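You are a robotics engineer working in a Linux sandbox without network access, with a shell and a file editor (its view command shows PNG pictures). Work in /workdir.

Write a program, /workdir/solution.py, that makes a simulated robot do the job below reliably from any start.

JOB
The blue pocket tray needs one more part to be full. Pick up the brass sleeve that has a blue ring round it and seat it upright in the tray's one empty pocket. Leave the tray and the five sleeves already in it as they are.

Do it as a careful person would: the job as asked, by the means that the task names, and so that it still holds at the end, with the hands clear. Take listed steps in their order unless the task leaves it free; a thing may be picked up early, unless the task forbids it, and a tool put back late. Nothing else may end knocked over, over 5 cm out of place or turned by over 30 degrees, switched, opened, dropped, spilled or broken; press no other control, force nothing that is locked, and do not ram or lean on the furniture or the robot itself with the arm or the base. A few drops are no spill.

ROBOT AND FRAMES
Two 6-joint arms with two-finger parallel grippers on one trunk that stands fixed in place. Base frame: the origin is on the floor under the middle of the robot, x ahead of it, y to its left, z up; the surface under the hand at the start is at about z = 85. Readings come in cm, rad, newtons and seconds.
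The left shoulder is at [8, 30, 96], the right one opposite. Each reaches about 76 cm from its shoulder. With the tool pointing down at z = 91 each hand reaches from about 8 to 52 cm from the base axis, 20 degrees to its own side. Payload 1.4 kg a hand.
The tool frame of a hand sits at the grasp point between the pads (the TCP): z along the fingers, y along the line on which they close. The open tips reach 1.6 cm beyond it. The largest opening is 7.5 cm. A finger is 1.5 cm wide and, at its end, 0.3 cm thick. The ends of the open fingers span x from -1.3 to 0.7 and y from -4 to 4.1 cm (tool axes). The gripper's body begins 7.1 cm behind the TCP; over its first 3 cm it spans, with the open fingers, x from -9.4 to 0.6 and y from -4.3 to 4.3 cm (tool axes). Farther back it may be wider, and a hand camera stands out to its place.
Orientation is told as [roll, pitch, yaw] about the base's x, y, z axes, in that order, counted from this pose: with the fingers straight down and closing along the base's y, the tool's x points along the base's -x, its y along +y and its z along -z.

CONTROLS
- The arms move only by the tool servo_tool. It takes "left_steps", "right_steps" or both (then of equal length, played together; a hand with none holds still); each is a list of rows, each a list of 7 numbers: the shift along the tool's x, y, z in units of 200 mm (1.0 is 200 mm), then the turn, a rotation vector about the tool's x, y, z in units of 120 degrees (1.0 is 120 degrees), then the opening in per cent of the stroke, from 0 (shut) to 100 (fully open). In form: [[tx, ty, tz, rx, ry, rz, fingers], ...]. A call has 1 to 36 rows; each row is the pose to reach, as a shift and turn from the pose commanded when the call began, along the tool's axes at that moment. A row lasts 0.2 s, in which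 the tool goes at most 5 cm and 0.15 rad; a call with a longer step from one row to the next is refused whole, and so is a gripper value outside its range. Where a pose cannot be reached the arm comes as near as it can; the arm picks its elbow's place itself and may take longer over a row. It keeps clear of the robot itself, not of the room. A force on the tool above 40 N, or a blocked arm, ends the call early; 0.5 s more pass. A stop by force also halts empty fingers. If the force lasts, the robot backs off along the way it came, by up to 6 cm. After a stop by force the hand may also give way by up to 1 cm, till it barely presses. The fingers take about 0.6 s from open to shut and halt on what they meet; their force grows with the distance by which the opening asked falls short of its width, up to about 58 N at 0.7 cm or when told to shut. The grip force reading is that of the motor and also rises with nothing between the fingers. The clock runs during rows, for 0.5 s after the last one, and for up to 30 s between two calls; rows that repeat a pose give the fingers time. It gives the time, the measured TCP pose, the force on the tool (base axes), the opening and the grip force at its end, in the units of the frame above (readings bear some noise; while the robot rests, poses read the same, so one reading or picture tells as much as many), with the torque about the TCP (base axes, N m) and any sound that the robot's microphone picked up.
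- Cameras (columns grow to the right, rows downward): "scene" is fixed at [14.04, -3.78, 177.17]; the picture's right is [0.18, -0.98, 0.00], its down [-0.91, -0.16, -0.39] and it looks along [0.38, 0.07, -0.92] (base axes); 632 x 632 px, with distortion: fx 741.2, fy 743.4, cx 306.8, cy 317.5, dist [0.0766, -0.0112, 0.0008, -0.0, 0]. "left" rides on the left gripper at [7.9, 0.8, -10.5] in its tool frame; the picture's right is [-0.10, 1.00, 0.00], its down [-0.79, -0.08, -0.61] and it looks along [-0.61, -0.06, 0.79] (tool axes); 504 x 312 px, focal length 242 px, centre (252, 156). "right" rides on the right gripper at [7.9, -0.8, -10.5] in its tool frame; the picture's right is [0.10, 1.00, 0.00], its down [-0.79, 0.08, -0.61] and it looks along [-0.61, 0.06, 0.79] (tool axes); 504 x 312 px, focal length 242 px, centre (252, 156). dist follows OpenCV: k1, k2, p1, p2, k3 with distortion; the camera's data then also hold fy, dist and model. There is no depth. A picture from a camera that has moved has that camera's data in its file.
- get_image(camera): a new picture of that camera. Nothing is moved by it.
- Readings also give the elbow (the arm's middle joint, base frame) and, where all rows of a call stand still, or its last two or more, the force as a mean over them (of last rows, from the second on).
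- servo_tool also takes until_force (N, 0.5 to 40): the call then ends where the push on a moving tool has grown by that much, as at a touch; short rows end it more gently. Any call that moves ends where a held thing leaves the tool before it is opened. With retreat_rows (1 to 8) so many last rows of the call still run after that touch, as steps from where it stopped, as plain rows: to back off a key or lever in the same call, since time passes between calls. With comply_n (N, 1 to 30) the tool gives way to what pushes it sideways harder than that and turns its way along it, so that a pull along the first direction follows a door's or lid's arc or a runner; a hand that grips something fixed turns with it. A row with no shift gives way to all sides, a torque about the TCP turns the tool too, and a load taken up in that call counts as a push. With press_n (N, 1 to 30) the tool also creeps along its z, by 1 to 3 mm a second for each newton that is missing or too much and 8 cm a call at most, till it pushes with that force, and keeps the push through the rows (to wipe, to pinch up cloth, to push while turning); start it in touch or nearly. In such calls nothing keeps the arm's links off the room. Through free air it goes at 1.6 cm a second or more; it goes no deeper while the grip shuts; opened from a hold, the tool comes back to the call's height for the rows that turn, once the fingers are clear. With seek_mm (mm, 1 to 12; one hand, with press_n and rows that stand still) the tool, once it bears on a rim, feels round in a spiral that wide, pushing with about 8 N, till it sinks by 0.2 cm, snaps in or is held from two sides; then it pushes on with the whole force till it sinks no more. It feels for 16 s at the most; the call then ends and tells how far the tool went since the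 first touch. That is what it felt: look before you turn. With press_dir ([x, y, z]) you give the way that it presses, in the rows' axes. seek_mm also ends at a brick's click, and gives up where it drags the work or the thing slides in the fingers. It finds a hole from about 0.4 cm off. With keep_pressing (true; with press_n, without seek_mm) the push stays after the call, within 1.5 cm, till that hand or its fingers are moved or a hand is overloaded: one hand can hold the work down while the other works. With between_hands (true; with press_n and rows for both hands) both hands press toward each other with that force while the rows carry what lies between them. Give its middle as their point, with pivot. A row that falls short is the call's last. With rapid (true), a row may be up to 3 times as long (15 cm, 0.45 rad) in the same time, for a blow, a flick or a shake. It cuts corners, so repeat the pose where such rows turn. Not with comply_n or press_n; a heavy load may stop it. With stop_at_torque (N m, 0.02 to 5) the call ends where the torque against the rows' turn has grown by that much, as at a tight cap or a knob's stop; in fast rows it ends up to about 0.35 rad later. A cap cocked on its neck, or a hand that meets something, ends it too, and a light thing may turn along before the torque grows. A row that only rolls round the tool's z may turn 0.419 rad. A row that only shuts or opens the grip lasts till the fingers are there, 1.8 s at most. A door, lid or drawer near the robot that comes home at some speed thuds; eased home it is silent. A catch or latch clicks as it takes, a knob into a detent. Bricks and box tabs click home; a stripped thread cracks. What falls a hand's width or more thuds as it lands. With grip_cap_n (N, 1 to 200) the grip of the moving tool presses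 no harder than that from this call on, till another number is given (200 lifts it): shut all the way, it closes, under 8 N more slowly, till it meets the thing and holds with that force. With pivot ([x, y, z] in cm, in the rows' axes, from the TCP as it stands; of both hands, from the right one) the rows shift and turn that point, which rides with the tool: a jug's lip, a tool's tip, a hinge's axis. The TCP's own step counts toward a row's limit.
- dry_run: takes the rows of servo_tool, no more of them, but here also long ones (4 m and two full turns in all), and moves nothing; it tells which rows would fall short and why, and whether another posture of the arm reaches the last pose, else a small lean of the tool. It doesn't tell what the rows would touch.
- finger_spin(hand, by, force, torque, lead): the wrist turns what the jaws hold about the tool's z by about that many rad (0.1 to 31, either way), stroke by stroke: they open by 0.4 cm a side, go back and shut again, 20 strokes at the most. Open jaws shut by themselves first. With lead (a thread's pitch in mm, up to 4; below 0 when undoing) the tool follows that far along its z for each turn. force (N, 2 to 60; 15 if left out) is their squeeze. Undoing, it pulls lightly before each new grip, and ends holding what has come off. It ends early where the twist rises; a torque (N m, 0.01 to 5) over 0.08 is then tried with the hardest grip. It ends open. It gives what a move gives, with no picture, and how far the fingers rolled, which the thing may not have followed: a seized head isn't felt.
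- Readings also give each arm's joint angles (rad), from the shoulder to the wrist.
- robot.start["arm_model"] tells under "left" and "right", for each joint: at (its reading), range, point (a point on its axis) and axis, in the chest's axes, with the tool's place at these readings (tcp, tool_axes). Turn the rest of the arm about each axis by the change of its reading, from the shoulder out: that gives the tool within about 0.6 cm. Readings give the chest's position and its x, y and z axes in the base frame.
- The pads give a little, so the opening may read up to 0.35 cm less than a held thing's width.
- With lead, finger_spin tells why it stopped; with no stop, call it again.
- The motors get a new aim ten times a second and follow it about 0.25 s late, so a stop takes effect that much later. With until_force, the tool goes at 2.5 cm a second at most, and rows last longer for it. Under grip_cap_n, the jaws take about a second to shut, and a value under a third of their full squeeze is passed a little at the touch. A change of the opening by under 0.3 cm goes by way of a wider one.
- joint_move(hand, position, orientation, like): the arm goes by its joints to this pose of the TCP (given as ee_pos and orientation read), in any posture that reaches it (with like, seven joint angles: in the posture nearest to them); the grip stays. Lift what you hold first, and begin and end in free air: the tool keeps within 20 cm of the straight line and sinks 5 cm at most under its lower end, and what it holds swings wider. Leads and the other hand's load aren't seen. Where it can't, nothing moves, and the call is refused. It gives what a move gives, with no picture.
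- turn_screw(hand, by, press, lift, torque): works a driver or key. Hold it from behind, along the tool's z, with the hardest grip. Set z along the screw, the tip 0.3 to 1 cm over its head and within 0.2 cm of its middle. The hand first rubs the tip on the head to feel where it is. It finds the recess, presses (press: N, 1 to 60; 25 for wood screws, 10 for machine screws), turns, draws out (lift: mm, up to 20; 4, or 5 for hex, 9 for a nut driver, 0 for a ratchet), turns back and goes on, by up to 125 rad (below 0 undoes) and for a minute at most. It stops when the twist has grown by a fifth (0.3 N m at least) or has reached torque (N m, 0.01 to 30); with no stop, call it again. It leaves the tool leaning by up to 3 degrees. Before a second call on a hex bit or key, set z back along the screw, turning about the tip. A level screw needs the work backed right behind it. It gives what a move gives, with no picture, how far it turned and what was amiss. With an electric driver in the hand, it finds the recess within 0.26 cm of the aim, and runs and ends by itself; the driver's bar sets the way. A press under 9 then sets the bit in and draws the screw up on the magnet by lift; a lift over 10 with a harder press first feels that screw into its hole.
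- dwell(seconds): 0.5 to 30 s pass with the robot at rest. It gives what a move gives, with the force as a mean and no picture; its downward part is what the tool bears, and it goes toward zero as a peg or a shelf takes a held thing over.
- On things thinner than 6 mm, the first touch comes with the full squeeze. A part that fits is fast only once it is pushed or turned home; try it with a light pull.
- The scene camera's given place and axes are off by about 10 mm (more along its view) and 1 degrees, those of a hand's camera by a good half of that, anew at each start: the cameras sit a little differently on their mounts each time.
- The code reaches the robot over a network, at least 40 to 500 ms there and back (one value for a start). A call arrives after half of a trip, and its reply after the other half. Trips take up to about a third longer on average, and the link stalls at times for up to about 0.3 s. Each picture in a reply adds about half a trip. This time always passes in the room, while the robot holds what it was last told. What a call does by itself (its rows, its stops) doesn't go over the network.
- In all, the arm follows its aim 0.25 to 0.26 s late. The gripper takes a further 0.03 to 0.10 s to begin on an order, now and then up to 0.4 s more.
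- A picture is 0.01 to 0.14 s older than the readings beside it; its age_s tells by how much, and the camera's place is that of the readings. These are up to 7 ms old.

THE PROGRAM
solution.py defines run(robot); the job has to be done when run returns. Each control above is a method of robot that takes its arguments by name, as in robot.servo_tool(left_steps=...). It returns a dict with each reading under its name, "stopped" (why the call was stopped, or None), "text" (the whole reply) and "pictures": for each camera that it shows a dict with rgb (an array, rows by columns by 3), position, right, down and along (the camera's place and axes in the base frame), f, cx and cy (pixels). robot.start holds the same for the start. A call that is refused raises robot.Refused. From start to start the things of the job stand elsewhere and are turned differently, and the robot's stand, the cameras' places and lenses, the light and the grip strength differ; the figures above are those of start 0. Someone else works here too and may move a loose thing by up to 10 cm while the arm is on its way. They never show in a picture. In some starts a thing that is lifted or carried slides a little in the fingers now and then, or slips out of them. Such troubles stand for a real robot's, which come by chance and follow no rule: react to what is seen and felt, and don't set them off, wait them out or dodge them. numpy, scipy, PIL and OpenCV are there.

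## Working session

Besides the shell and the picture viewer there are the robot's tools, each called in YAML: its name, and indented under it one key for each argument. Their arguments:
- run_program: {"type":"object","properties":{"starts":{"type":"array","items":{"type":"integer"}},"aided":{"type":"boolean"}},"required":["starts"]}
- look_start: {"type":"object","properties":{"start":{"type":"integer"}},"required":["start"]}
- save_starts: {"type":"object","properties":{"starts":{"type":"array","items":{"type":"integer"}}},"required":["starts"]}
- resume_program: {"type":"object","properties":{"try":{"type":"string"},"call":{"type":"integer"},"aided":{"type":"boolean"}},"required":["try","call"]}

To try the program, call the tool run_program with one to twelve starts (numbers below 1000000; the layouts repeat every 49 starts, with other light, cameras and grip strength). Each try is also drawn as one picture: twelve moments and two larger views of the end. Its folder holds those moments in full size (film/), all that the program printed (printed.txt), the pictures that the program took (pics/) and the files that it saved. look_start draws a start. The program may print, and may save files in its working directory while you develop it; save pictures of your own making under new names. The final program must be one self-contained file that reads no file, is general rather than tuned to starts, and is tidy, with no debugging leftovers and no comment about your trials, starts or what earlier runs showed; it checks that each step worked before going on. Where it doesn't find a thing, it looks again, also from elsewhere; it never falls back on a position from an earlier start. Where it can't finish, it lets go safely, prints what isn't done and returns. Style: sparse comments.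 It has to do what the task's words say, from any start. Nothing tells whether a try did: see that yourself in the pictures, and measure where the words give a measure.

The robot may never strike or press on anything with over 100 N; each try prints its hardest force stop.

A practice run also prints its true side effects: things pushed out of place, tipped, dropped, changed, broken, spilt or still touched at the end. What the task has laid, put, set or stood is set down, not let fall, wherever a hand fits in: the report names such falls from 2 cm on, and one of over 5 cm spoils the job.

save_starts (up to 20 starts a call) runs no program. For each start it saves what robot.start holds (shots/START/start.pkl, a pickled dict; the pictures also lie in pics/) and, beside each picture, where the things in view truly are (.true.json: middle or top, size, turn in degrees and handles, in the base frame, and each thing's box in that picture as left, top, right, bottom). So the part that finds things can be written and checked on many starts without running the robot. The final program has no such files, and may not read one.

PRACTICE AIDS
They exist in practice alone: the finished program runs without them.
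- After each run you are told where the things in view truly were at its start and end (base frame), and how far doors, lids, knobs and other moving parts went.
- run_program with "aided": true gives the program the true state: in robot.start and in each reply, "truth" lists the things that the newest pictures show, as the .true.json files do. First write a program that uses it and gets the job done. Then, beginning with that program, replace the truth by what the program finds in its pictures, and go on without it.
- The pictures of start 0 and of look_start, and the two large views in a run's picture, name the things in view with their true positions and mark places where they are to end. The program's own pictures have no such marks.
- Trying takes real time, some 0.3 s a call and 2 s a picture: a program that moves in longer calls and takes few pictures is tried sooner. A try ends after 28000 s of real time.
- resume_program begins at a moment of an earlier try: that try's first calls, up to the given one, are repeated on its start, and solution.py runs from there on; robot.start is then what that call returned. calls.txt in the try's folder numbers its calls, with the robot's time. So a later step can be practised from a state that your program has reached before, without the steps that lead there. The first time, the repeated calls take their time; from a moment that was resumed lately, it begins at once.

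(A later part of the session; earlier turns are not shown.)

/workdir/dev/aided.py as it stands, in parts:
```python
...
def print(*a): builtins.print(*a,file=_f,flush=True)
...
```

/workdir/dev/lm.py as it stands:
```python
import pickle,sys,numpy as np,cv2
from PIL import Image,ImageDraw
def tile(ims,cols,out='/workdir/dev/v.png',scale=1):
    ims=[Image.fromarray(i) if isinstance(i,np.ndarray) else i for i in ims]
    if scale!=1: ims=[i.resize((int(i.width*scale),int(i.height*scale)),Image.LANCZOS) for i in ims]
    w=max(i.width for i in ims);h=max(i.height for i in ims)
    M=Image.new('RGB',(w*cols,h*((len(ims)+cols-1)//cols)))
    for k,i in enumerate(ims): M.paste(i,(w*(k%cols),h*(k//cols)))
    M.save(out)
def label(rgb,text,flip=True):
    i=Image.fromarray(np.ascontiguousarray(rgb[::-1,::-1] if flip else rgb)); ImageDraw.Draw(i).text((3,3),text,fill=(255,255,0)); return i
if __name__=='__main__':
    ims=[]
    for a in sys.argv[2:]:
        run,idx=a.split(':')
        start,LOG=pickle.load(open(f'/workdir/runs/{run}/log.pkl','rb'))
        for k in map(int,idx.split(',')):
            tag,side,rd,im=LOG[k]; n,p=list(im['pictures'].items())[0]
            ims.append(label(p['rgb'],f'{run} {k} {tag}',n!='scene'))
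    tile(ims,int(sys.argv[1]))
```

```bash
cd /workdir; cat dev/p4_find.py dev/lib.py dev/v3.py dev/s1.py
```

```text
Fit = namedtuple('Fit', 'model pose share tint')


def fit(view, model, guess, shift, swing, spin=0.):
    spread = leeway(guess[0] - view.position, shift, swing, spin)
    pose, share = refine(view, model, search(view, model, guess, spread), spread, guess)
    return Fit(model, pose, share, view.tint(model(local(pose, view.position)), pose))


def best_fit(fits):
    good = [f for f in fits if f.share > .6 and f.tint > .5]
    return max(good, key=lambda f: f.share + f.tint, default=None)


def spun(angles):
    return Rot.from_rotvec(np.multiply.outer(angles, UP)).as_matrix()


def peaks(points, scores, apart, count):
    """Indices of the best points that lie apart from each other."""
    scores, best = scores.copy(), []
    while len(best) < count and np.isfinite(scores).any():
        best.append(scores.argmax())
        scores[np.linalg.norm(points - points[best[-1]], axis=1) < apart] = -np.inf
    return best


def scan(view, shape, t, R, size):
    R = np.broadcast_to(R, (len(t), 3, 3))
    return np.concatenate([view.score(shape, t[k:k + 500], R[k:k + 500], size) for k in range(0, len(t), 500)])


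def find_rims(view, level=BENCH):
    """Feet of what look like upright sleeves on the bench, and how clear each one is."""
    top = (HEIGHT + .5) * UP
    shape = Shape([arc(top, RADIUS, 20), arc(top, BORE, 16)],
                  [(arc(top, (RADIUS + BORE) / 2, 16), .5 * BRIGHT), (arc(top, 1.4, 10), -.3 * BRIGHT)])
    grid = np.mgrid[25:92:.45, -60:60:.45, level:level + 1].reshape(3, -1).T
    scores = scan(view, shape, grid, np.eye(3), 1.5)
    best = [k for k in peaks(grid, scores, 4, 20) if scores[k] > .5]
    return grid[best], scores[best]


def find_tray(view, rims, scores, swing):
    """The tray whose filled pockets best explain the rims."""
    turns, options = spun(np.radians(np.arange(0, 360, 4))), []
    for tray in map(Tray, (-1, 0, 1)):
        slots = np.vstack([0 * UP, tray.filled]) @ turns.swapaxes(1, 2)
        for rim in rims:
            for k in range(1, 6):
                places = slots + rim - slots[:, k:k + 1]
                near = (np.exp(-((places[:, :, None] - rims) ** 2).sum(-1)) * scores).max(2)
                votes = near[:, 1:].sum(1) - near[:, 0]
                best = votes.argmax()
                options.append((votes[best], tray, (places[best, 0] + FLOOR * UP, turns[best])))
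    marks = np.array([np.r_[t, 10 * R[:2, 0]] for _, _, (t, R) in options])
    return best_fit([fit(view, *options[k][1:], .6, swing, .03)
                     for k in peaks(marks, np.array([option[0] for option in options]), 3, 4)])


def track_tray(view, tray, near=False):
    """The tray at or around the place where it was last seen."""
    found = near and best_fit([fit(view, tray.model, tray.pose, .4, .02, .01)])
    if found and found.share > .7:
        return found
    t, R = tray.pose
    grid = np.mgrid[-12:12.1:1.2, -12:12.1:1.2, -1.2:1.3:1.2, -.2:.21:.2].reshape(4, -1).T
    places, turns = t + grid[:, :3], spun(grid[:, 3]) @ R
    scores = scan(view, tray.model(local(tray.pose, view.position)), places, turns, 6)
    guesses = [tray.pose] + [(places[k], turns[k]) for k in peaks(places, scores, 3, 3)]
    return best_fit([fit(view, tray.model, guess, .8, .04, .06) for guess in guesses])


def find_sleeve(view, guess=None, sunk=False):
    """The ringed sleeve: near the guess, or else wherever a thin blue band shows."""
    model = partial(sleeve_model, sunk=sunk)
    found = guess and best_fit([fit(view, model, guess, .4, .03)])
    if found and found.share > .75:
        return found
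    band = cv2.morphologyEx(view.blue, cv2.MORPH_TOPHAT, np.ones((19, 1))) * (view.blue > .2) * view.free
    pixels = np.argwhere(band > .2)[:, ::-1]
    seeds = pixels[peaks(pixels, band[band > .2], 3, 400)]
    if len(seeds) == 0:
        return found
    rays = np.multiply.outer(np.geomspace(7, 50, 24), view.ray(seeds)).reshape(-1, 3)
    feet = view.position + rays + RADIUS * unit(rays * [1, 1, 0]) - np.mean(BAND) * UP
    turns = spun(np.arctan2(-rays[:, 1], -rays[:, 0]))
    scores = scan(view, model(np.array([18., 0, 14])), feet, turns, 3)
    scores[feet[:, 2] < BENCH - 5] = -np.inf
    return best_fit([fit(view, model, (feet[k], np.eye(3)), .6, .05) for k in peaks(feet, scores, 3, 4)]
                    + ([found] if found else []))
import pickle,sys,glob,time,numpy as np
for _f in ('p1_motion','p2_vision','p3_models','p4_find'): exec(open(f'/workdir/dev/{_f}.py').read())
sys.path.insert(0,'/workdir/dev')
from lm import tile,label
np.set_printoptions(precision=2,suppress=True,linewidth=200)
def toolpose(s,side): return np.array(s[side+'_ee_pos']),Rot.from_euler('xyz',s[side+'_orientation']).as_matrix()@DOWN
def mount0(s,side):
    t,R=toolpose(s,side); p,A=camera_pose(s['pictures'][side]); return R.T@(p-t),R.T@A
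def calib(start,side,pic):
    m=mount0(start,side); v=View(pic,m); g=(np.zeros(3),np.eye(3)); SP=np.diag([.7,.4,.7,.01,.01,.01])
    p=search(v,fingers_model,g,SP,(12,12,6,6,6,3,3,1.5)); p,q=refine(v,fingers_model,p,SP,g)
    return (local(p,m[0]),p[1].T@m[1]),q
def draw(v,rgb,items,k=2,flip=True,text=''):
    i=cv2.resize((255*(rgb/255.)**.7).astype('u1'),None,fx=k,fy=k,interpolation=cv2.INTER_CUBIC)
    for (model,pose),col in zip(items,((255,0,0),(0,255,0),(255,0,255),(0,255,255))*3):
        sh=model(local(pose,v.position))
        for u in v.project(sh.edges[:,0]@pose[1].T+pose[0]):
            x,y=np.round((u+.5)*k-.5).astype(int)
            if 0<=x<i.shape[1] and 0<=y<i.shape[0]: i[y:y+1+(k>1),x:x+1+(k>1)]=col if v.free[min(y//k,len(v.free)-1),x//k] else (90,90,0)
    return label(i,text,flip)
def thing(rep,name): return [x for x in rep['truth'] if x['name'].startswith(name)]
def fingers_of(tool,gap):
    F=np.vstack([FINGER,[[-6,3.75,-8],[1,5.8,-8]]])
    return [world(tool,(F-[0,(7.5-gap)/2,0])*[1,s,1]) for s in (1,-1)]
def hull_of(pose): return world(pose,np.vstack([arc(z*UP,RADIUS,24)[:,0] for z in (0,HEIGHT)]))
exec(open('dev/lib.py').read())
rng=np.random.default_rng(1)
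for f in sorted(glob.glob('runs/00[78]*/log.pkl'))[int(sys.argv[1])::2]:
    start,LOG=pickle.load(open(f,'rb')); M={}; out=[]; pk=np.array(thing(start,'front middle')[0]['top'])
    for k,(tag,side,rd,im) in enumerate(LOG):
        if side not in im['pictures']: continue
        pic=im['pictures'][side]
        if side not in M: M[side]=calib(start,side,pic)[0]
        if tag not in ('hover','pre','near','at','shut','lift','over','back','open','trouble','down'): continue
        tool=toolpose(rd,side); v=View(pic,compose(tool,M[side])); vf=v.without(*fingers_of(tool,rd[side+'_grip_width']))
        c=thing(im,'blue'); c=np.array(c[0]['centre'])-3.1*UP if c else None
        sunk=c is not None and np.linalg.norm(c-pk)<1
        t0=time.time(); F=find_sleeve(vf,None,sunk)
        s=f'{k}{tag}:'+(('none' if c is None else 'MISS') if not F else 'FALSE' if c is None else f'{F.share:.2f}/{F.tint:.2f}/{np.linalg.norm(F.pose[0]-c):.1f}')
        if tag in('over','back','trouble'):
            w=vf.without(hull_of(F.pose)) if F else vf
            G=track_tray(w,Fit(Tray(0),(pk+rng.normal(size=3)*[4,4,.5],turn(UP*rng.normal()*.1)),0,0))
            s+=' T'+('MISS' if not G else f'{G.share:.2f}/{G.tint:.2f}/{np.linalg.norm(G.pose[0]-pk):.1f}')
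        out.append(s)
    print(f[5:16],'  '.join(out),round(time.time()-t0,1),flush=True)
exec(open('dev/lib.py').read())
D=[]
for f in sorted(glob.glob('shots/*/start.pkl'),key=lambda f:int(f.split('/')[1]))[int(sys.argv[1])::2]:
    s=pickle.load(open(f,'rb')); import json
    s['truth']=json.load(open(f.replace('start.pkl','pics/000_scene.true.json')))['things']; D.append((f.split('/')[1],s['pictures']['scene'],s))
for n,pic,s in D:
    t0=time.time(); v=View(pic); rims,sc=find_rims(v); T,P,q,c=find_tray(v,rims,sc)
    pk=thing(s,'front middle'); pk=np.array(pk[0]['top']) if pk else np.array(thing(s,'pocket tray')[0]['centre'])-[3.9,0,.2]
    b=thing(s,'blue'); b=np.array(b[0]['centre'])-3.2*UP if b else np.zeros(3)
    out=[k for k in range(len(rims)) if (np.abs(local(P,rims[k])-T.middle)[:2]>PLATE).any()]
    e=(P[0]-pk)*[1,1,0]
    print(n.ljust(6),'col',T.middle[1],'err',(P[0]-pk).round(1),'yaw',round(np.degrees(rotvec(P[1])[2]),1),round(q,2),round(c,2),'|',' '.join((f'*{sc[k]:.2f}{(rims[k]-b)[:2].round(1)}' if np.linalg.norm(rims[k]-b-e)<3 else f'{sc[k]:.2f}({rims[k][0]:.0f},{rims[k][1]:.0f})') for k in out[:5]),round(time.time()-t0,1))
```

```bash
cd /workdir; cat dev/aided.py; cat dev/lm.py
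```

```text
import pickle
LOG=[]
_f=open("trace.txt","w")
import builtins
def print(*a): builtins.print(*a,file=_f,flush=True)
def thing(rep,name):
    return [x for x in rep['truth'] if x['name'].endswith(name)][0]
def snap(a,tag,cam=None):
    r=a.robot.get_image(camera=cam or a.side)
    s=[x for x in r['truth'] if x['name'].startswith('blue')]
    p,R=a.pose
    print(tag,a.side,a.reading['t'],p,'w',a.gap,[(x['centre'],x['tilt'],(R.T@(x['centre']-p)).round(1).tolist()) for x in s],'bias',(a.bias*1e3).round().astype(int).tolist())
    LOG.append((tag,a.side,a.reading,r))
    if s: snap.c=np.array(s[0]['centre']); snap.tilt=s[0]['tilt']
    return snap.c
def mv(a,p,R,**k):
    a.move((p,R),**k); print('   err',(a.pose[0]-p).round(2))
def best(a,c):
    for tilt in range(35,72,1):
        R=tool_axes(a.bearing(c),np.radians(tilt)); h=unit(flat(R[:,2]))
        g=c+[0,0,1.5+.02*(tilt-35)]-h*np.clip((tilt-45)*.05,0,1.2)
        if a.inverse(g+h*(.7 if tilt<62 else 0),R)[1]<.1: break
    return tilt,g,R,h
def pick(a,c):
    tilt,g,R,h=best(a,c); print('tilt',tilt)
    p,R0=a.pose
    a.move((np.r_[p[:2],101],R0),(g-9*h+[0,0,8],R),width=7.5); c2=snap(a,'hover')
    for k in range(2):
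        if np.linalg.norm(c2-c)<1: break
        print('MOVED',c2-c); c=c2; tilt,g,R,h=best(a,c); a.move((g-9*h+[0,0,8],R)); c2=snap(a,'hover')
    mv(a,g-5.5*h+[0,0,3],R); c2=snap(a,'pre')
    if np.linalg.norm(c2-c)>1: print('MOVED late',c2-c); raise Trouble('moved')
    mv(a,g-1.5*h+[0,0,1],R,step=1.2); snap(a,'near')
    mv(a,g,R,step=.6); c2=snap(a,'at')
    if np.linalg.norm(c2-c)>1.5: print('MOVED later',c2-c); raise Trouble('moved')
    a.fingers(0); snap(a,'shut')
    p,R=a.pose
    mv(a,p+[0,0,3]-h*(1.5 if tilt>55 else 0),R,load=1,step=.6); snap(a,'lift')
    return p,R
def release(a,width):
    p,R=a.pose
    mv(a,p-[0,0,.2],R,load=0); snap(a,'unloaded')
    a.fingers(width); snap(a,'open')
    p,R=a.pose
    a.move((p-5*R[:,2],R),(p-5*R[:,2]+[0,0,5],R),step=1.2); snap(a,'back')
def park(a):
    p,R=a.pose; y=a.base[1]*1.05
    a.move((np.r_[p[:2],max(p[2],99)],R),(np.array([33,y,101]),tool_axes(0,.5)),step=3.5,width=7.5)
def job(robot,L,Rt):
    pk=np.array(thing(robot.start,'middle pocket')['top'])
    park(L); c=snap(L,'park','scene')
    if snap.tilt>20: print('LYING'); return
    tl=best(L,c)[0]; tr=best(Rt,c)[0]
    if tl>43:
        a=L if tl<=tr else Rt
        g,R=pick(a,c)
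        s=np.array([pk[0]-1,min(pk[1]-17.5,2),88.2])
        R2=turn((a.bearing(s)-a.bearing(c))*UP)@R; off=R2@R.T@(g-c)
        mv(a,s+off+[0,0,3],R2,step=2); snap(a,'carried')
        mv(a,s+off-[0,0,.2],R2,step=.6); snap(a,'down')
        release(a,7.5)
        if a is Rt: park(Rt)
        c=snap(L,'staged','scene')
    a=L
    g,R=pick(a,c)
    R2=turn(-a.bearing(c)*UP)@R; off=R2@R.T@(g-c)
    t=pk+[0,0,3.2]+off
    side=t+[-1,-15,0]
    p,R=a.pose
    if np.linalg.norm((p-side)[:2])>6: a.move((np.r_[side[:2]+[0,-2],p[2]],turn(-.5*a.bearing(c)*UP)@R),step=2); p,R=a.pose
    a.move((np.r_[p[:2],t[2]+8.2],R),(t+[-1,0,8.2],R2),step=2); snap(a,'over')
    mv(a,t+[-.5,0,4.5],R2,step=1.2); c=snap(a,'over2')
    for z in (2.8,2.0,1.5,.4,-.2):
        mv(a,a.pose[0]+pk+[0,0,3.2+z]-c,R2,step=.4); c=snap(a,'fix')
    release(a,6.2)
    park(a); snap(a,'end','scene')
def run(robot):
    L,Rt=Arm(robot,'left'),Arm(robot,'right')
    try:
        for k in range(3):
            try: job(robot,L,Rt); break
            except Trouble as e:
                print('TROUBLE',e)
                for a in (L,Rt):
                    snap(a,'trouble')
                    a.load=0; park(a)
                snap(L,'trouble','scene')
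    finally: pickle.dump((robot.start,LOG),open('log.pkl','wb'))
import pickle,sys,numpy as np,cv2
from PIL import Image,ImageDraw
def tile(ims,cols,out='/workdir/dev/v.png',scale=1):
    ims=[Image.fromarray(i) if isinstance(i,np.ndarray) else i for i in ims]
    if scale!=1: ims=[i.resize((int(i.width*scale),int(i.height*scale)),Image.LANCZOS) for i in ims]
    w=max(i.width for i in ims);h=max(i.height for i in ims)
    M=Image.new('RGB',(w*cols,h*((len(ims)+cols-1)//cols)))
    for k,i in enumerate(ims): M.paste(i,(w*(k%cols),h*(k//cols)))
    M.save(out)
def label(rgb,text,flip=True):
    i=Image.fromarray(np.ascontiguousarray(rgb[::-1,::-1] if flip else rgb)); ImageDraw.Draw(i).text((3,3),text,fill=(255,255,0)); return i
if __name__=='__main__':
    ims=[]
    for a in sys.argv[2:]:
        run,idx=a.split(':')
        start,LOG=pickle.load(open(f'/workdir/runs/{run}/log.pkl','rb'))
        for k in map(int,idx.split(',')):
            tag,side,rd,im=LOG[k]; n,p=list(im['pictures'].items())[0]
            ims.append(label(p['rgb'],f'{run} {k} {tag}',n!='scene'))
    tile(ims,int(sys.argv[1]))
```

View /workdir/start0/pics/000_scene.png

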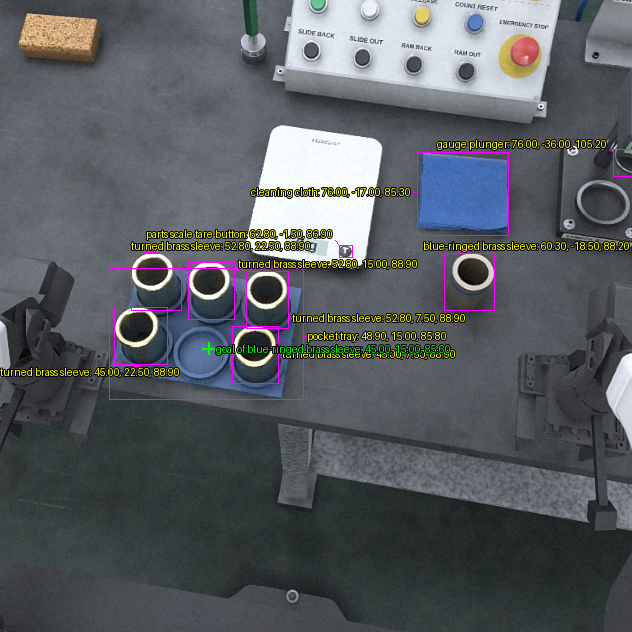

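```bash
cd /workdir; cat runs/008_start11/trace.txt | cut -c1-200; python3 - <<'E'
import pickle
s,L=pickle.load(open('runs/008_start11/log.pkl','rb'))
print([(k,x[0],x[1]) for k,x in enumerate(L)])
E
cat dev/list.py; python3 dev/list.py | head -60
```

```text
park left 2.8 [ 32.94  31.55 101.04] w 7.49 [([60.8, -3.4, 88.2], 0, [-18.4, -34.9, 24.6])] bias [[0, 1, -1, 0, -1, 1], [0, 0, 0, 0, 0, 0]]
tilt 36
hover right 8.1 [52.62 -7.19 97.75] w 7.49 [([60.8, -3.4, 88.2], 0, [-1.7, -0.1, 13.0])] bias [[-2, 0, 0, -1, -2, 0], [0, 0, 0, 0, 0, 0]]
   err [ 0.14 -0.15  0.07]
pre right 10.5 [55.99 -5.95 92.79] w 7.49 [([60.8, -3.4, 88.2], 0, [-1.7, 0.2, 6.9])] bias [[0, 0, 2, -1, 0, -1], [0, 0, 0, 0, 0, 0]]
   err [0.22 0.15 0.64]
near right 13.2 [59.67 -3.9  91.36] w 7.49 [([60.8, -3.4, 88.2], 0, [0.9, -0.0, 3.3])] bias [[0, -1, 8, -6, 1, 0], [0, 0, 0, 0, 0, 0]]
   err [-0.03 -0.13  0.2 ]
at right 15.8 [60.77 -3.53 89.92] w 7.49 [([60.8, -3.4, 88.2], 0, [0.9, 0.1, 1.4])] bias [[0, 0, 9, -9, 1, -1], [0, 0, 0, 0, 0, 0]]
shut right 18.5 [61.01 -3.79 89.87] w 5.43 [([60.7, -3.3, 88.2], 1, [1.0, 0.6, 1.3])] bias [[0, 0, 9, -9, 1, -1], [0, 0, 0, 0, 0, 0]]
   err [-1.27 -0.78 -1.63]
lift right 21.3 [59.74 -4.57 91.24] w 5.43 [([60.6, -3.3, 94.0], 4, [-2.6, 0.7, -1.6])] bias [[0, 0, 9, -9, 1, -1], [0, 0, 0, 0, 0, 0]]
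   err [-0.93 -0.22 -0.35]
carried right 24.0 [58.41  1.41 92.52] w 5.43 [([56.7, 1.4, 89.9], 1, [2.8, 0.9, 1.2])] bias [[0, 0, 9, -9, 1, -1], [-2, 6, -6, 6, 0, -1]]
   err [-0.03 -0.34  0.82]
down right 27.1 [59.31  1.29 90.49] w 5.43 [([57.6, 1.5, 88.2], 1, [2.5, 1.1, 1.0])] bias [[0, 0, 9, -9, 1, -1], [-1, 12, -12, 11, -1, 1]]
   err [-0.35 -0.15  0.24]
unloaded right 29.9 [58.96  1.14 90.53] w 5.43 [([57.6, 1.5, 88.2], 1, [2.2, 1.0, 1.2])] bias [[0, 0, 9, -9, 1, -1], [-1, 12, -12, 11, -1, 1]]
open right 32.6 [59.18  1.2  89.99] w 7.49 [([57.6, 1.5, 88.2], 0, [2.0, 1.1, 0.7])] bias [[0, 0, 9, -9, 1, -1], [-1, 12, -12, 11, -1, 1]]
back right 36.4 [56.05 -0.57 97.43] w 7.49 [([57.6, 1.5, 88.2], 0, [3.3, 1.2, 8.9])] bias [[1, -6, 15, -15, 2, -1], [-1, 12, -12, 11, -1, 1]]
TROUBLE stopped in row 14 (right hand): the arm was blocked; the commanded pose is now the measured one
trouble left 2.8 [ 32.94  31.55 101.04] w 7.49 [([57.6, 1.5, 88.2], 0, [-15.6, -30.0, 23.0])] bias [[0, 1, -1, 0, -1, 1], [0, 0, 0, 0, 0, 0]]
trouble right 41.4 [ 32.08 -31.48  98.86] w 7.49 [([57.6, 1.5, 88.2], 0, [-17.8, 33.1, 20.9])] bias [[1, -6, 15, -15, 2, -1], [-1, 12, -12, 11, -1, 1]]
trouble left 43.7 [ 32.96  31.5  100.64] w 7.49 [([57.6, 1.5, 88.2], 0, [-15.9, -30.1, 22.4])] bias [[0, -3, -1, -1, -3, -1], [0, 0, 0, 0, 0, 0]]
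park left 48.3 [ 32.98  31.48 101.14] w 7.49 [([57.6, 1.5, 88.2], 0, [-15.5, -29.9, 23.2])] bias [[-1, -2, 0, -2, -4, 0], [0, 0, 0, 0, 0, 0]]
tilt 35
hover left 53.0 [49.64  5.88 97.31] w 7.49 [([57.6, 1.5, 88.2], 0, [-2.3, 0.0, 12.7])] bias [[-1, -3, -4, 0, -4, -1], [0, 0, 0, 0, 0, 0]]
   err [-0.03  0.15 -0.13]
pre left 55.4 [52.76  4.31 92.57] w 7.49 [([57.6, 1.5, 88.2], 0, [-2.1, -0.1, 6.8])] bias [[0, -4, -4, -2, -4, 0], [0, 0, 0, 0, 0, 0]]
   err [-0.03 -0.07 -0.07]
near left 58.1 [56.26  2.16 90.63] w 7.49 [([57.6, 1.5, 88.2], 0, [0.2, 0.1, 2.8])] bias [[0, -5, -3, -2, -3, 0], [0, 0, 0, 0, 0, 0]]
   err [ 0.07  0.06 -0.03]
at left 60.5 [57.67  1.56 89.67] w 7.49 [([57.6, 1.5, 88.2], 0, [0.9, -0.1, 1.2])] bias [[0, -5, -5, 0, -4, 0], [0, 0, 0, 0, 0, 0]]
shut left 63.3 [57.65  1.36 89.71] w 5.4 [([57.7, 1.7, 88.2], 0, [1.0, 0.3, 1.2])] bias [[0, -5, -5, 0, -4, 0], [0, 0, 0, 0, 0, 0]]
   err [-0.3   0.07 -0.46]
lift left 66.1 [57.35  1.43 92.25] w 5.36 [([57.3, 1.9, 90.5], 1, [1.2, 0.4, 1.3])] bias [[0, -5, -5, 0, -4, 0], [0, 0, 0, 0, 0, 0]]
over left 70.8 [59.03 21.38 97.93] w 5.36 [([58.9, 21.5, 96.3], 1, [1.0, 0.1, 1.3])] bias [[0, -5, -5, 0, -4, 0], [2, -5, 3, -6, 0, 0]]
   err [-0.23 -0.11 -0.2 ]
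over2 left 73.2 [59.48 20.99 94.61] w 5.36 [([59.4, 21.3, 93.0], 1, [1.0, 0.3, 1.3])] bias [[0, -5, -5, 0, -4, 0], [2, -8, 7, -12, 2, 2]]
   err [-0.21  0.02 -0.13]
fix left 75.9 [59.97 20.91 93.08] w 5.36 [([59.8, 21.2, 91.5], 1, [1.0, 0.3, 1.2])] bias [[0, -5, -5, 0, -4, 0], [2, -7, 4, -14, 2, 1]]
   err [-0.19 -0.02  0.08]
fix left 78.1 [60.08 20.89 92.46] w 5.36 [([60.0, 21.2, 90.9], 1, [1.0, 0.3, 1.2])] bias [[0, -5, -5, 0, -4, 0], [2, -5, 1, -14, 2, 3]]
   err [-0.09 -0.04  0.01]
fix left 80.3 [60.09 20.85 91.87] w 5.36 [([60.0, 21.1, 90.3], 1, [1.0, 0.3, 1.2])] bias [[0, -5, -5, 0, -4, 0], [2, -4, -1, -15, 2, 2]]
   err [0.05 0.1  0.22]
fix left 82.8 [60.24 21.05 90.99] w 5.36 [([60.1, 21.1, 89.4], 1, [1.0, 0.1, 1.2])] bias [[0, -5, -5, 0, -4, 0], [3, -5, 5, -21, 3, 1]]
   err [ 0.11 -0.15  0.26]
fix left 85.2 [60.35 21.   90.45] w 5.36 [([60.2, 21.1, 88.8], 1, [1.1, 0.1, 1.3])] bias [[0, -5, -5, 0, -4, 0], [2, -5, 8, -21, 3, 1]]
   err [-0.04 -0.12 -0.07]
unloaded left 87.9 [60.31 20.88 90.18] w 5.32 [([60.2, 21.0, 88.8], 1, [0.9, 0.1, 1.1])] bias [[0, -5, -5, 0, -4, 0], [2, -5, 8, -21, 3, 1]]
open left 90.8 [60.34 20.93 90.23] w 6.23 [([60.2, 21.1, 88.8], 0, [0.9, 0.2, 1.1])] bias [[0, -5, -5, 0, -4, 0], [2, -5, 8, -21, 3, 1]]
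back left 94.7 [57.53 20.99 99.3 ] w 6.23 [([60.2, 21.1, 88.8], 0, [3.9, 0.3, 10.1])] bias [[0, -5, -5, 1, -4, 1], [2, -5, 8, -21, 3, 1]]
end left 98.3 [ 32.93  31.61 101.18] w 7.49 [([60.2, 21.1, 88.8], 0, [-18.0, -10.4, 24.0])] bias [[1, -5, -3, -2, -3, 3], [2, -5, 8, -21, 3, 1]]
[(0, 'park', 'left'), (1, 'hover', 'right'), (2, 'pre', 'right'), (3, 'near', 'right'), (4, 'at', 'right'), (5, 'shut', 'right'), (6, 'lift', 'right'), (7, 'carried', 'right'), (8, 'down', 'right'), (9, 'unloaded', 'right'), (10, 'open', 'right'), (11, 'back', 'right'), (12, 'trouble', 'left'), (13, 'trouble', 'right'), (14, 'trouble', 'left'), (15, 'park', 'left'), (16, 'hover', 'left'), (17, 'pre', 'left'), (18, 'near', 'left'), (19, 'at', 'left'), (20, 'shut', 'left'), (21, 'lift', 'left'), (22, 'over', 'left'), (23, 'over2', 'left'), (24, 'fix', 'left'), (25, 'fix', 'left'), (26, 'fix', 'left'), (27, 'fix', 'left'), (28, 'fix', 'left'), (29, 'unloaded', 'left'), (30, 'open', 'left'), (31, 'back', 'left'), (32, 'end', 'left')]
import json,pickle,glob,numpy as np
for s in sorted(int(p.split('/')[1]) for p in glob.glob('shots/*')):
    t=json.load(open(f'shots/{s}/pics/000_scene.true.json'))['things']
    d=pickle.load(open(f'shots/{s}/start.pkl','rb'))
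    g=lambda n:[x for x in t if n in x['name']]
    sl=g('blue-ringed'); tr=g('pocket tray'); po=[x for x in t if x['name'].endswith('pocket')]
    sc=d['pictures']['scene']
    print(s,[(x['centre'],x['size'],x['foot_top_z']) for x in sl],[(x['centre'],x['yaw'],x['size']) for x in tr],[(x['name'],x['top'],x['size']) for x in po],d['left_ee_pos'],d['right_ee_pos'],sc['position'],sc['f'])
0 [([60.3, -18.5, 88.2], [5.3, 5.3, 6.4], [85.0, 91.3])] [([48.9, 15.0, 85.8], -90.0, [23.0, 16.0, 1.6])] [('front middle pocket', [45.0, 15.0, 85.6], [5.9, 5.9])] [30.7, 30.19, 88.47] [39.38, -30.26, 88.44] [ 14.04  -3.78 177.17] 741.2
1 [([58.0, 3.7, 88.2], [5.3, 5.3, 6.4], [85.0, 91.3])] [([59.0, 22.9, 85.8], -90.0, [23.0, 16.0, 1.6])] [('front middle pocket', [55.1, 22.9, 85.6], [5.9, 5.9])] [39.79, 30.31, 88.6] [39.71, -29.96, 88.51] [ 25.7    3.02 178.15] 741.8
2 [([75.3, -0.8, 88.2], [5.3, 5.3, 6.4], [85.0, 91.3])] [([64.0, 27.9, 85.8], -90.0, [23.0, 16.0, 1.6])] [('front middle pocket', [60.1, 27.9, 85.6], [5.9, 5.9])] [39.59, 30.28, 88.78] [39.82, -30.06, 88.53] [ 47.73   5.62 184.09] 852.9
3 [([64.9, 2.4, 88.2], [5.3, 5.3, 6.4], [85.0, 91.3])] [([59.0, 20.1, 85.8], -90.0, [23.0, 16.0, 1.6])] [('front middle pocket', [55.1, 20.1, 85.6], [5.9, 5.9])] [39.71, 30.27, 88.57] [39.81, -29.76, 88.43] [ 19.63   4.18 175.57] 749.6
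4 [([57.9, -19.8, 88.2], [5.3, 5.3, 6.4], [85.0, 91.3])] [([59.0, 15.4, 85.8], -90.0, [23.0, 16.0, 1.6])] [('front middle pocket', [55.1, 15.4, 85.6], [5.9, 5.9])] [39.81, 30.19, 88.83] [39.63, -29.97, 88.63] [ 27.55   5.47 178.44] 789.6
5 [([66.9, -11.7, 88.2], [5.3, 5.3, 6.4], [85.0, 91.3])] [([55.8, 15.0, 85.8], -90.0, [23.0, 16.0, 1.6])] [('front middle pocket', [51.9, 15.0, 85.6], [5.9, 5.9])] [39.71, 30.05, 88.56] [39.33, -30.02, 88.43] [ 57.93 -11.49 180.2 ] 756.2
6 [([67.8, -2.8, 88.2], [5.3, 5.3, 6.4], [85.0, 91.3])] [([59.0, 21.9, 85.8], -90.0, [23.0, 16.0, 1.6])] [('front middle pocket', [55.1, 21.9, 85.6], [5.9, 5.9])] [39.71, 29.74, 88.55] [39.8, -30.23, 88.44] [ 77.66 -13.91 175.9 ] 822.4
7 [([66.9, -0.5, 88.2], [5.3, 5.3, 6.4], [85.0, 91.3])] [([64.0, 24.5, 85.8], -90.0, [23.0, 16.0, 1.6])] [('front middle pocket', [60.1, 24.5, 85.6], [5.9, 5.9])] [39.84, 30.26, 88.63] [39.85, -30.09, 88.46] [ 27.35  -3.53 178.52] 760.5
8 [([53.1, -13.3, 88.2], [5.3, 5.3, 6.4], [85.0, 91.3])] [([59.0, 19.6, 85.8], -90.0, [23.0, 16.0, 1.6])] [('front middle pocket', [55.1, 19.6, 85.6], [5.9, 5.9])] [39.8, 30.11, 88.5] [39.79, -29.94, 88.28] [ 27.23  -6.6  178.38] 839.5
9 [([46.9, 4.8, 88.2], [5.3, 5.3, 6.4], [85.0, 91.3])] [([54.0, 29.9, 85.8], -90.0, [23.0, 16.0, 1.6])] [('front middle pocket', [50.1, 29.9, 85.6], [5.9, 5.9])] [39.94, 29.99, 88.56] [39.76, -29.9, 88.42] [ 50.77  -0.43 218.17] 852.9
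10 [([61.1, -2.3, 88.2], [5.3, 5.3, 6.4], [85.0, 91.3])] [([55.4, 20.0, 85.8], -90.0, [23.0, 16.0, 1.6])] [('front middle pocket', [51.5, 20.0, 85.6], [5.9, 5.9])] [39.67, 29.88, 88.55] [39.49, -29.99, 88.41] [ 25.6   -4.03 177.99] 776.5
11 [([60.8, -3.4, 88.2], [5.3, 5.3, 6.4], [85.0, 91.3])] [([64.0, 21.2, 85.8], -90.0, [23.0, 16.0, 1.6])] [('front middle pocket', [60.1, 21.2, 85.6], [5.9, 5.9])] [39.79, 30.04, 88.61] [39.39, -30.01, 88.48] [ 29.96  10.56 178.54] 739.1
12 [([56.3, 4.7, 88.2], [5.3, 5.3, 6.4], [85.0, 91.3])] [([59.0, 28.8, 85.8], -90.0, [23.0, 16.0, 1.6])] [('front middle pocket', [55.1, 28.8, 85.6], [5.9, 5.9])] [39.68, 30.12, 88.42] [39.66, -30.11, 88.41] [ 28.18   6.87 180.95] 680.5
13 [([66.0, 0.6, 88.2], [5.3, 5.3, 6.4], [85.0, 91.3])] [([59.0, 30.3, 85.8], -90.0, [23.0, 16.0, 1.6])] [('front middle pocket', [55.1, 30.3, 85.6], [5.9, 5.9])] [39.77, 29.71, 88.55] [39.74, -29.73, 88.42] [ 33.3  -13.65 179.74] 602.7
14 [([52.7, 7.2, 88.2], [5.3, 5.3, 6.4], [85.0, 91.3])] [([59.0, 29.3, 85.8], -90.0, [23.0, 16.0, 1.6])] [('front middle pocket', [55.1, 29.3, 85.6], [5.9, 5.9])] [39.87, 30.05, 88.71] [39.8, -30.0, 88.58] [ 51.04 -21.12 180.05] 852.9
15 [([48.1, -13.8, 88.2], [5.3, 5.3, 6.4], [85.0, 91.3])] [([45.4, 15.0, 85.8], -90.0, [23.0, 16.0, 1.6])] [('front middle pocket', [41.5, 15.0, 85.6], [5.9, 5.9])] [30.81, 30.26, 88.6] [39.86, -29.94, 88.44] [ 10.35   7.59 176.58] 822.9
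16 [([71.8, -11.4, 88.2], [5.3, 5.3, 6.4], [85.0, 91.3])] [([60.4, 15.0, 85.8], -90.0, [23.0, 16.0, 1.6])] [('front middle pocket', [56.5, 15.0, 85.6], [5.9, 5.9])] [39.63, 30.19, 88.49] [39.66, -30.29, 88.45] [ 14.46   6.88 211.19] 852.9
17 [([61.2, -11.3, 88.2], [5.3, 5.3, 6.4], [85.0, 91.3])] [([59.0, 14.7, 85.8], -90.0, [23.0, 16.0, 1.6])] [('front middle pocket', [55.1, 14.7, 85.6], [5.9, 5.9])] [39.39, 30.04, 89.21] [39.69, -30.21, 88.43] [ 21.06   9.15 176.07] 801.1
18 [([65.9, -3.1, 88.2], [5.3, 5.3, 6.4], [85.0, 91.3])] [([59.0, 22.2, 85.8], -90.0, [23.0, 16.0, 1.6])] [('front middle pocket', [55.1, 22.2, 85.6], [5.9, 5.9])] [39.78, 30.1, 88.56] [39.75, -30.03, 88.46] [ 18.64  -4.04 175.18] 741.6
19 [([66.8, 2.0, 88.2], [5.3, 5.3, 6.4], [85.0, 91.3])] [([64.0, 19.8, 85.8], -90.0, [23.0, 16.0, 1.6])] [('front middle pocket', [60.1, 19.8, 85.6], [5.9, 5.9])] [39.84, 29.98, 88.56] [39.64, -30.3, 88.44] [ 16.61  -2.78 211.93] 852.9
20 [([58.7, 3.2, 88.2], [5.3, 5.3, 6.4], [85.0, 91.3])] [([59.0, 31.0, 85.8], -90.0, [23.0, 16.0, 1.6])] [('front middle pocket', [55.1, 31.0, 85.6], [5.9, 5.9])] [39.71, 29.91, 88.51] [39.7, -29.84, 88.45] [ 73.13  -1.77 179.08] 852.9
21 [([61.2, -1.5, 88.2], [5.3, 5.3, 6.4], [85.0, 91.3])] [([59.0, 27.0, 85.8], -90.0, [23.0, 16.0, 1.6])] [('front middle pocket', [55.1, 27.0, 85.6], [5.9, 5.9])] [39.97, 29.78, 88.5] [39.7, -29.74, 88.41] [ 74.09  11.17 176.22] 791.2
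22 [([51.9, -3.1, 88.2], [5.3, 5.3, 6.4], [85.0, 91.3])] [([59.0, 24.2, 85.8], -90.0, [23.0, 16.0, 1.6])] [('front middle pocket', [55.1, 24.2, 85.6], [5.9, 5.9])] [39.71, 30.27, 88.52] [39.88, -30.05, 88.44] [ 17.19  -2.12 176.14] 754.1
23 [([69.9, -5.3, 88.2], [5.3, 5.3, 6.4], [85.0, 91.3])] [([59.0, 21.6, 85.8], -90.0, [23.0, 16.0, 1.6])] [('front middle pocket', [55.1, 21.6, 85.6], [5.9, 5.9])] [39.74, 30.1, 88.46] [39.71, -29.95, 88.42] [ 22.1   -4.65 176.46] 753.1
24 [([52.3, -15.5, 88.2], [5.3, 5.3, 6.4], [85.0, 91.3])] [([56.0, 15.0, 85.8], -90.0, [23.0, 16.0, 1.6])] [('front middle pocket', [52.1, 15.0, 85.6], [5.9, 5.9])] [39.77, 29.98, 88.59] [39.38, -30.03, 88.5] [ 15.43  15.15 174.11] 824.1
25 [([59.0, -15.1, 88.2], [5.3, 5.3, 6.4], [85.0, 91.3])] [([59.0, 18.8, 85.8], -90.0, [23.0, 16.0, 1.6])] [('front middle pocket', [55.1, 18.8, 85.6], [5.9, 5.9])] [39.78, 30.0, 88.46] [39.78, -30.06, 88.43] [ 25.6   5.4 177.9] 789.6
26 [([76.1, 6.6, 88.2], [5.3, 5.3, 6.4], [85.0, 91.3])] [([59.0, 34.0, 85.8], -90.0, [23.0, 16.0, 1.6])] [('front middle pocket', [55.1, 34.0, 85.6], [5.9, 5.9])] [39.71, 30.27, 88.58] [39.7, -30.25, 88.44] [ 52.6  -20.66 183.06] 838.2
27 [([60.1, -6.7, 88.2], [5.3, 5.3, 6.4], [85.0, 91.3])] [([64.0, 16.8, 85.8], -90.0, [23.0, 16.0, 1.6])] [('front middle pocket', [60.1, 16.8, 85.6], [5.9, 5.9])] [39.66, 29.94, 88.51] [39.79, -29.96, 88.44] [ 21.88  -5.91 212.94] 852.9
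28 [([52.3, 7.7, 88.2], [5.3, 5.3, 6.4], [85.0, 91.3])] [([54.0, 25.6, 85.8], -90.0, [23.0, 16.0, 1.6])] [('front middle pocket', [50.1, 25.6, 85.6], [5.9, 5.9])] [39.54, 30.08, 88.63] [39.78, -30.11, 88.43] [ 26.87  -9.76 178.9 ] 773.4
29 [([56.2, 11.1, 88.2], [5.3, 5.3, 6.4], [85.0, 91.3])] [([59.0, 34.0, 85.8], -90.0, [23.0, 16.0, 1.6])] [('front middle pocket', [55.1, 34.0, 85.6], [5.9, 5.9])] [39.82, 29.97, 88.54] [39.7, -29.96, 88.46] [ 59.76 -24.28 179.01] 852.9
30 [([64.6, 1.5, 88.2], [5.3, 5.3, 6.4], [85.0, 91.3])] [([59.0, 30.0, 85.8], -90.0, [23.0, 16.0, 1.6])] [('front middle pocket', [55.1, 30.0, 85.6], [5.9, 5.9])] [39.77, 30.14, 88.49] [39.66, -29.87, 88.44] [ 60.88 -20.52 178.93] 852.9
31 [([55.9, -7.4, 88.2], [5.3, 5.3, 6.4], [85.0, 91.3])] [([54.0, 27.8, 85.8], -90.0, [23.0, 16.0, 1.6])] [('front middle pocket', [50.1, 27.8, 85.6], [5.9, 5.9])] [39.71, 30.29, 88.56] [39.79, -30.26, 88.46] [ 32.45  -1.45 181.8 ] 741.9
32 [([58.0, -7.5, 88.2], [5.3, 5.3, 6.4], [85.0, 91.3])] [([54.0, 25.0, 85.8], -90.0, [23.0, 16.0, 1.6])] [('front middle pocket', [50.1, 25.0, 85.6], [5.9, 5.9])] [39.43, 30.12, 88.69] [39.79, -30.3, 88.47] [ 48.88 -20.66 177.71] 852.9
33 [([51.8, 4.4, 88.2], [5.3, 5.3, 6.4], [85.0, 91.3])] [([59.0, 30.3, 85.8], -90.0, [23.0, 16.0, 1.6])] [('front middle pocket', [55.1, 30.3, 85.6], [5.9, 5.9])] [39.88, 29.93, 88.47] [39.87, -30.23, 88.39] [ 34.8  -19.71 180.95] 603.6
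34 [([70.6, -15.4, 88.2], [5.3, 5.3, 6.4], [85.0, 91.3])] [([59.0, 18.8, 85.8], -90.0, [23.0, 16.0, 1.6])] [('front middle pocket', [55.1, 18.8, 85.6], [5.9, 5.9])] [39.78, 29.98, 88.5] [39.38, -30.0, 88.43] [  9.18  10.17 208.65] 852.9
35 [([76.1, 1.8, 88.2], [5.3, 5.3, 6.4], [85.0, 91.3])] [([64.0, 26.9, 85.8], -90.0, [23.0, 16.0, 1.6])] [('front middle pocket', [60.1, 26.9, 85.6], [5.9, 5.9])] [39.79, 29.93, 88.56] [39.94, -30.15, 88.45] [ 51.2   14.57 183.12] 752.1
36 [([44.6, 3.1, 88.2], [5.3, 5.3, 6.4], [85.0, 91.3])] [([54.0, 20.0, 85.8], -90.0, [23.0, 16.0, 1.6])] [('front middle pocket', [50.1, 20.0, 85.6], [5.9, 5.9])] [39.71, 29.73, 88.64] [39.46, -29.75, 88.48] [ 18.06  -2.09 177.73] 783.0
37 [([49.5, 6.5, 88.2], [5.3, 5.3, 6.4], [85.0, 91.3])] [([59.0, 27.2, 85.8], -90.0, [23.0, 16.0, 1.6])] [('front middle pocket', [55.1, 27.2, 85.6], [5.9, 5.9])] [39.38, 30.01, 89.09] [39.9, -30.06, 88.41] [ 31.74  10.07 181.88] 613.3
38 [([70.0, -14.0, 88.2], [5.3, 5.3, 6.4], [85.0, 91.3])] [([64.0, 11.6, 85.8], -90.0, [23.0, 16.0, 1.6])] [('front middle pocket', [60.1, 11.6, 85.6], [5.9, 5.9])] [39.55, 29.76, 88.81] [39.73, -29.98, 88.44] [ 26.25  -4.28 177.89] 767.9
39 [([49.7, 3.0, 88.2], [5.3, 5.3, 6.4], [85.0, 91.3])] [([54.0, 22.6, 85.8], -90.0, [23.0, 16.0, 1.6])] [('front middle pocket', [50.1, 22.6, 85.6], [5.9, 5.9])] [39.78, 29.99, 88.5] [39.63, -30.07, 88.41] [ 24.77   4.33 178.75] 741.2
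40 [([77.0, -9.0, 88.2], [5.3, 5.3, 6.4], [85.0, 91.3])] [([59.0, 16.4, 85.8], -90.0, [23.0, 16.0, 1.6])] [('front middle pocket', [55.1, 16.4, 85.6], [5.9, 5.9])] [39.7, 29.93, 88.49] [39.71, -30.06, 88.24] [ 44.93  22.26 179.82] 825.9
41 [([58.4, 5.4, 88.2], [5.3, 5.3, 6.4], [85.0, 91.3])] [([59.0, 29.9, 85.8], -90.0, [23.0, 16.0, 1.6])] [('front middle pocket', [55.1, 29.9, 85.6], [5.9, 5.9])] [39.66, 29.71, 88.54] [39.82, -29.79, 88.41] [ 35.29  11.9  181.65] 650.5
42 [([50.6, 11.6, 88.2], [5.3, 5.3, 6.4], [85.0, 91.3])] [([59.0, 33.7, 85.8], -90.0, [23.0, 16.0, 1.6])] [('front middle pocket', [55.1, 33.7, 85.6], [5.9, 5.9])] [39.84, 30.25, 88.51] [39.74, -30.3, 88.35] [ 51.5    4.18 185.29] 852.9
43 [([67.5, -5.9, 88.2], [5.3, 5.3, 6.4], [85.0, 91.3])] [([64.0, 24.0, 85.8], -90.0, [23.0, 16.0, 1.6])] [('front middle pocket', [60.1, 24.0, 85.6], [5.9, 5.9])] [39.37, 29.99, 89.25] [39.67, -30.14, 88.47] [ 55.43 -17.04 181.06] 852.9
44 [([64.4, -10.9, 88.2], [5.3, 5.3, 6.4], [85.0, 91.3])] [([57.4, 15.0, 85.8], -90.0, [23.0, 16.0, 1.6])] [('front middle pocket', [53.5, 15.0, 85.6], [5.9, 5.9])] [39.73, 30.06, 88.58] [39.7, -30.33, 88.43] [ 38.99   6.06 180.65] 745.9
45 [([63.3, -20.4, 88.2], [5.3, 5.3, 6.4], [85.0, 91.3])] [([59.0, 15.2, 85.8], -90.0, [23.0, 16.0, 1.6])] [('front middle pocket', [55.1, 15.2, 85.6], [5.9, 5.9])] [39.77, 29.81, 88.5] [39.77, -30.32, 88.43] [ 31.12   1.82 179.41] 769.6
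46 [([71.9, -11.2, 88.2], [5.3, 5.3, 6.4], [85.0, 91.3])] [([60.3, 20.0, 85.8], -90.0, [23.0, 16.0, 1.6])] [('front middle pocket', [56.4, 20.0, 85.6], [5.9, 5.9])] [39.76, 30.3, 88.54] [39.67, -30.16, 88.46] [ 24.54  -6.41 177.52] 778.7
47 [([59.0, 3.3, 88.2], [5.3, 5.3, 6.4], [85.0, 91.3])] [([59.0, 33.8, 85.8], -90.0, [23.0, 16.0, 1.6])] [('front middle pocket', [55.1, 33.8, 85.6], [5.9, 5.9])] [39.41, 30.26, 88.95] [39.8, -30.03, 88.53] [ 59.76  21.26 181.88] 772.3
48 [([46.7, -3.1, 88.2], [5.3, 5.3, 6.4], [85.0, 91.3])] [([54.0, 27.6, 85.8], -90.0, [23.0, 16.0, 1.6])] [('front middle pocket', [50.1, 27.6, 85.6], [5.9, 5.9])] [39.75, 29.82, 88.56] [39.74, -30.27, 88.45] [ 64.43 -15.45 176.96] 780.9
49 [([60.3, -18.5, 88.2], [5.3, 5.3, 6.4], [85.0, 91.3])] [([48.9, 15.0, 85.8], -90.0, [23.0, 16.0, 1.6])] [('front middle pocket', [45.0, 15.0, 85.6], [5.9, 5.9])] [30.77, 30.21, 88.53] [39.39, -30.01, 88.45] [ 24.2   10.53 179.48] 627.0
50 [([58.0, 3.7, 88.2], [5.3, 5.3, 6.4], [85.0, 91.3])] [([59.0, 22.9, 85.8], -90.0, [23.0, 16.0, 1.6])] [('front middle pocket', [55.1, 22.9, 85.6], [5.9, 5.9])] [39.77, 30.12, 88.48] [39.65, -30.32, 88.45] [ 69.22  20.33 174.55] 852.9
51 [([75.3, -0.8, 88.2], [5.3, 5.3, 6.4], [85.0, 91.3])] [([64.0, 27.9, 85.8], -90.0, [23.0, 16.0, 1.6])] [('front middle pocket', [60.1, 27.9, 85.6], [5.9, 5.9])] [39.47, 30.09, 88.73] [39.77, -30.1, 88.43] [ 66.51  -1.1  184.4 ] 821.8
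75 [([76.1, 6.6, 88.2], [5.3, 5.3, 6.4], [85.0, 91.3])] [([59.0, 34.0, 85.8], -90.0, [23.0, 16.0, 1.6])] [('front middle pocket', [55.1, 34.0, 85.6], [5.9, 5.9])] [39.69, 29.93, 88.56] [39.74, -30.05, 88.44] [ 52.29 -19.66 183.21] 831.7
84 [([76.1, 1.8, 88.2], [5.3, 5.3, 6.4], [85.0, 91.3])] [([64.0, 26.9, 85.8], -90.0, [23.0, 16.0, 1.6])] [('front middle pocket', [60.1, 26.9, 85.6], [5.9, 5.9])] [39.8, 29.91, 88.55] [39.95, -30.15, 88.46] [ 29.32  10.4  178.88] 672.4
100 [([75.3, -0.8, 88.2], [5.3, 5.3, 6.4], [85.0, 91.3])] [([64.0, 27.9, 85.8], -90.0, [23.0, 16.0, 1.6])] [('front middle pocket', [60.1, 27.9, 85.6], [5.9, 5.9])] [39.56, 30.09, 88.75] [39.81, -30.05, 88.56] [ 30.02   1.08 180.11] 710.0
133 [([76.1, 1.8, 88.2], [5.3, 5.3, 6.4], [85.0, 91.3])] [([64.0, 26.9, 85.8], -90.0, [23.0, 16.0, 1.6])] [('front middle pocket', [60.1, 26.9, 85.6], [5.9, 5.9])] [39.81, 30.28, 88.7] [39.98, -29.96, 88.61] [ 27.75  11.49 178.19] 674.3
1002 [([51.9, -3.1, 88.2], [5.3, 5.3, 6.4], [85.0, 91.3])] [([59.0, 24.2, 85.8], -90.0, [23.0, 16.0, 1.6])] [('front middle pocket', [55.1, 24.2, 85.6], [5.9, 5.9])] [39.73, 29.78, 88.57] [39.9, -30.26, 88.48] [ 37.04  25.81 176.02] 852.9
5035 [([49.5, 6.5, 88.2], [5.3, 5.3, 6.4], [85.0, 91.3])] [([59.0, 27.2, 85.8], -90.0, [23.0, 16.0, 1.6])] [('front middle pocket', [55.1, 27.2, 85.6], [5.9, 5.9])] [39.42, 30.26, 89.12] [39.94, -29.97, 88.57] [ 16.13   6.07 214.95] 852.9
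20026 [([70.6, -15.4, 88.2], [5.3, 5.3, 6.4], [85.0, 91.3])] [([59.0, 18.8, 85.8], -90.0, [23.0, 16.0, 1.6])] [('front middle pocket', [55.1, 18.8, 85.6], [5.9, 5.9])] [39.79, 30.0, 88.53] [39.4, -30.04, 88.43] [ 29.62   0.39 179.31] 753.6
300016 [([70.0, -14.0, 88.2], [5.3, 5.3, 6.4], [85.0, 91.3])] [([64.0, 11.6, 85.8], -90.0, [23.0, 16.0, 1.6])] [('front middle pocket', [60.1, 11.6, 85.6], [5.9, 5.9])] [39.4, 30.23, 88.79] [39.75, -30.04, 88.49] [ 32.27  -2.28 180.3 ] 835.5
```

```bash
cd /workdir; python3 dev/lm.py 3 008_start11:15,16,17,18,20,22,24,28,31; ls runs/008_start11 runs/008_start11/film; tail -5 runs/008_start11/calls.txt | cut -c1-200
```

```text
runs/008_start11:
calls.txt
film
film.png
log.pkl
pics
printed.txt
solution.py
trace.txt

runs/008_start11/film:
00_0s.png
01_9s.png
02_19s.png
03_24s.png
04_36s.png
05_46s.png
06_55s.png
07_66s.png
08_76s.png
09_83s.png
10_95s.png
11_99s.png
62 91.2 s get_image
63 94.7 s servo_tool
64 95.2 s get_image
65 98.3 s servo_tool
66 98.8 s get_image
```

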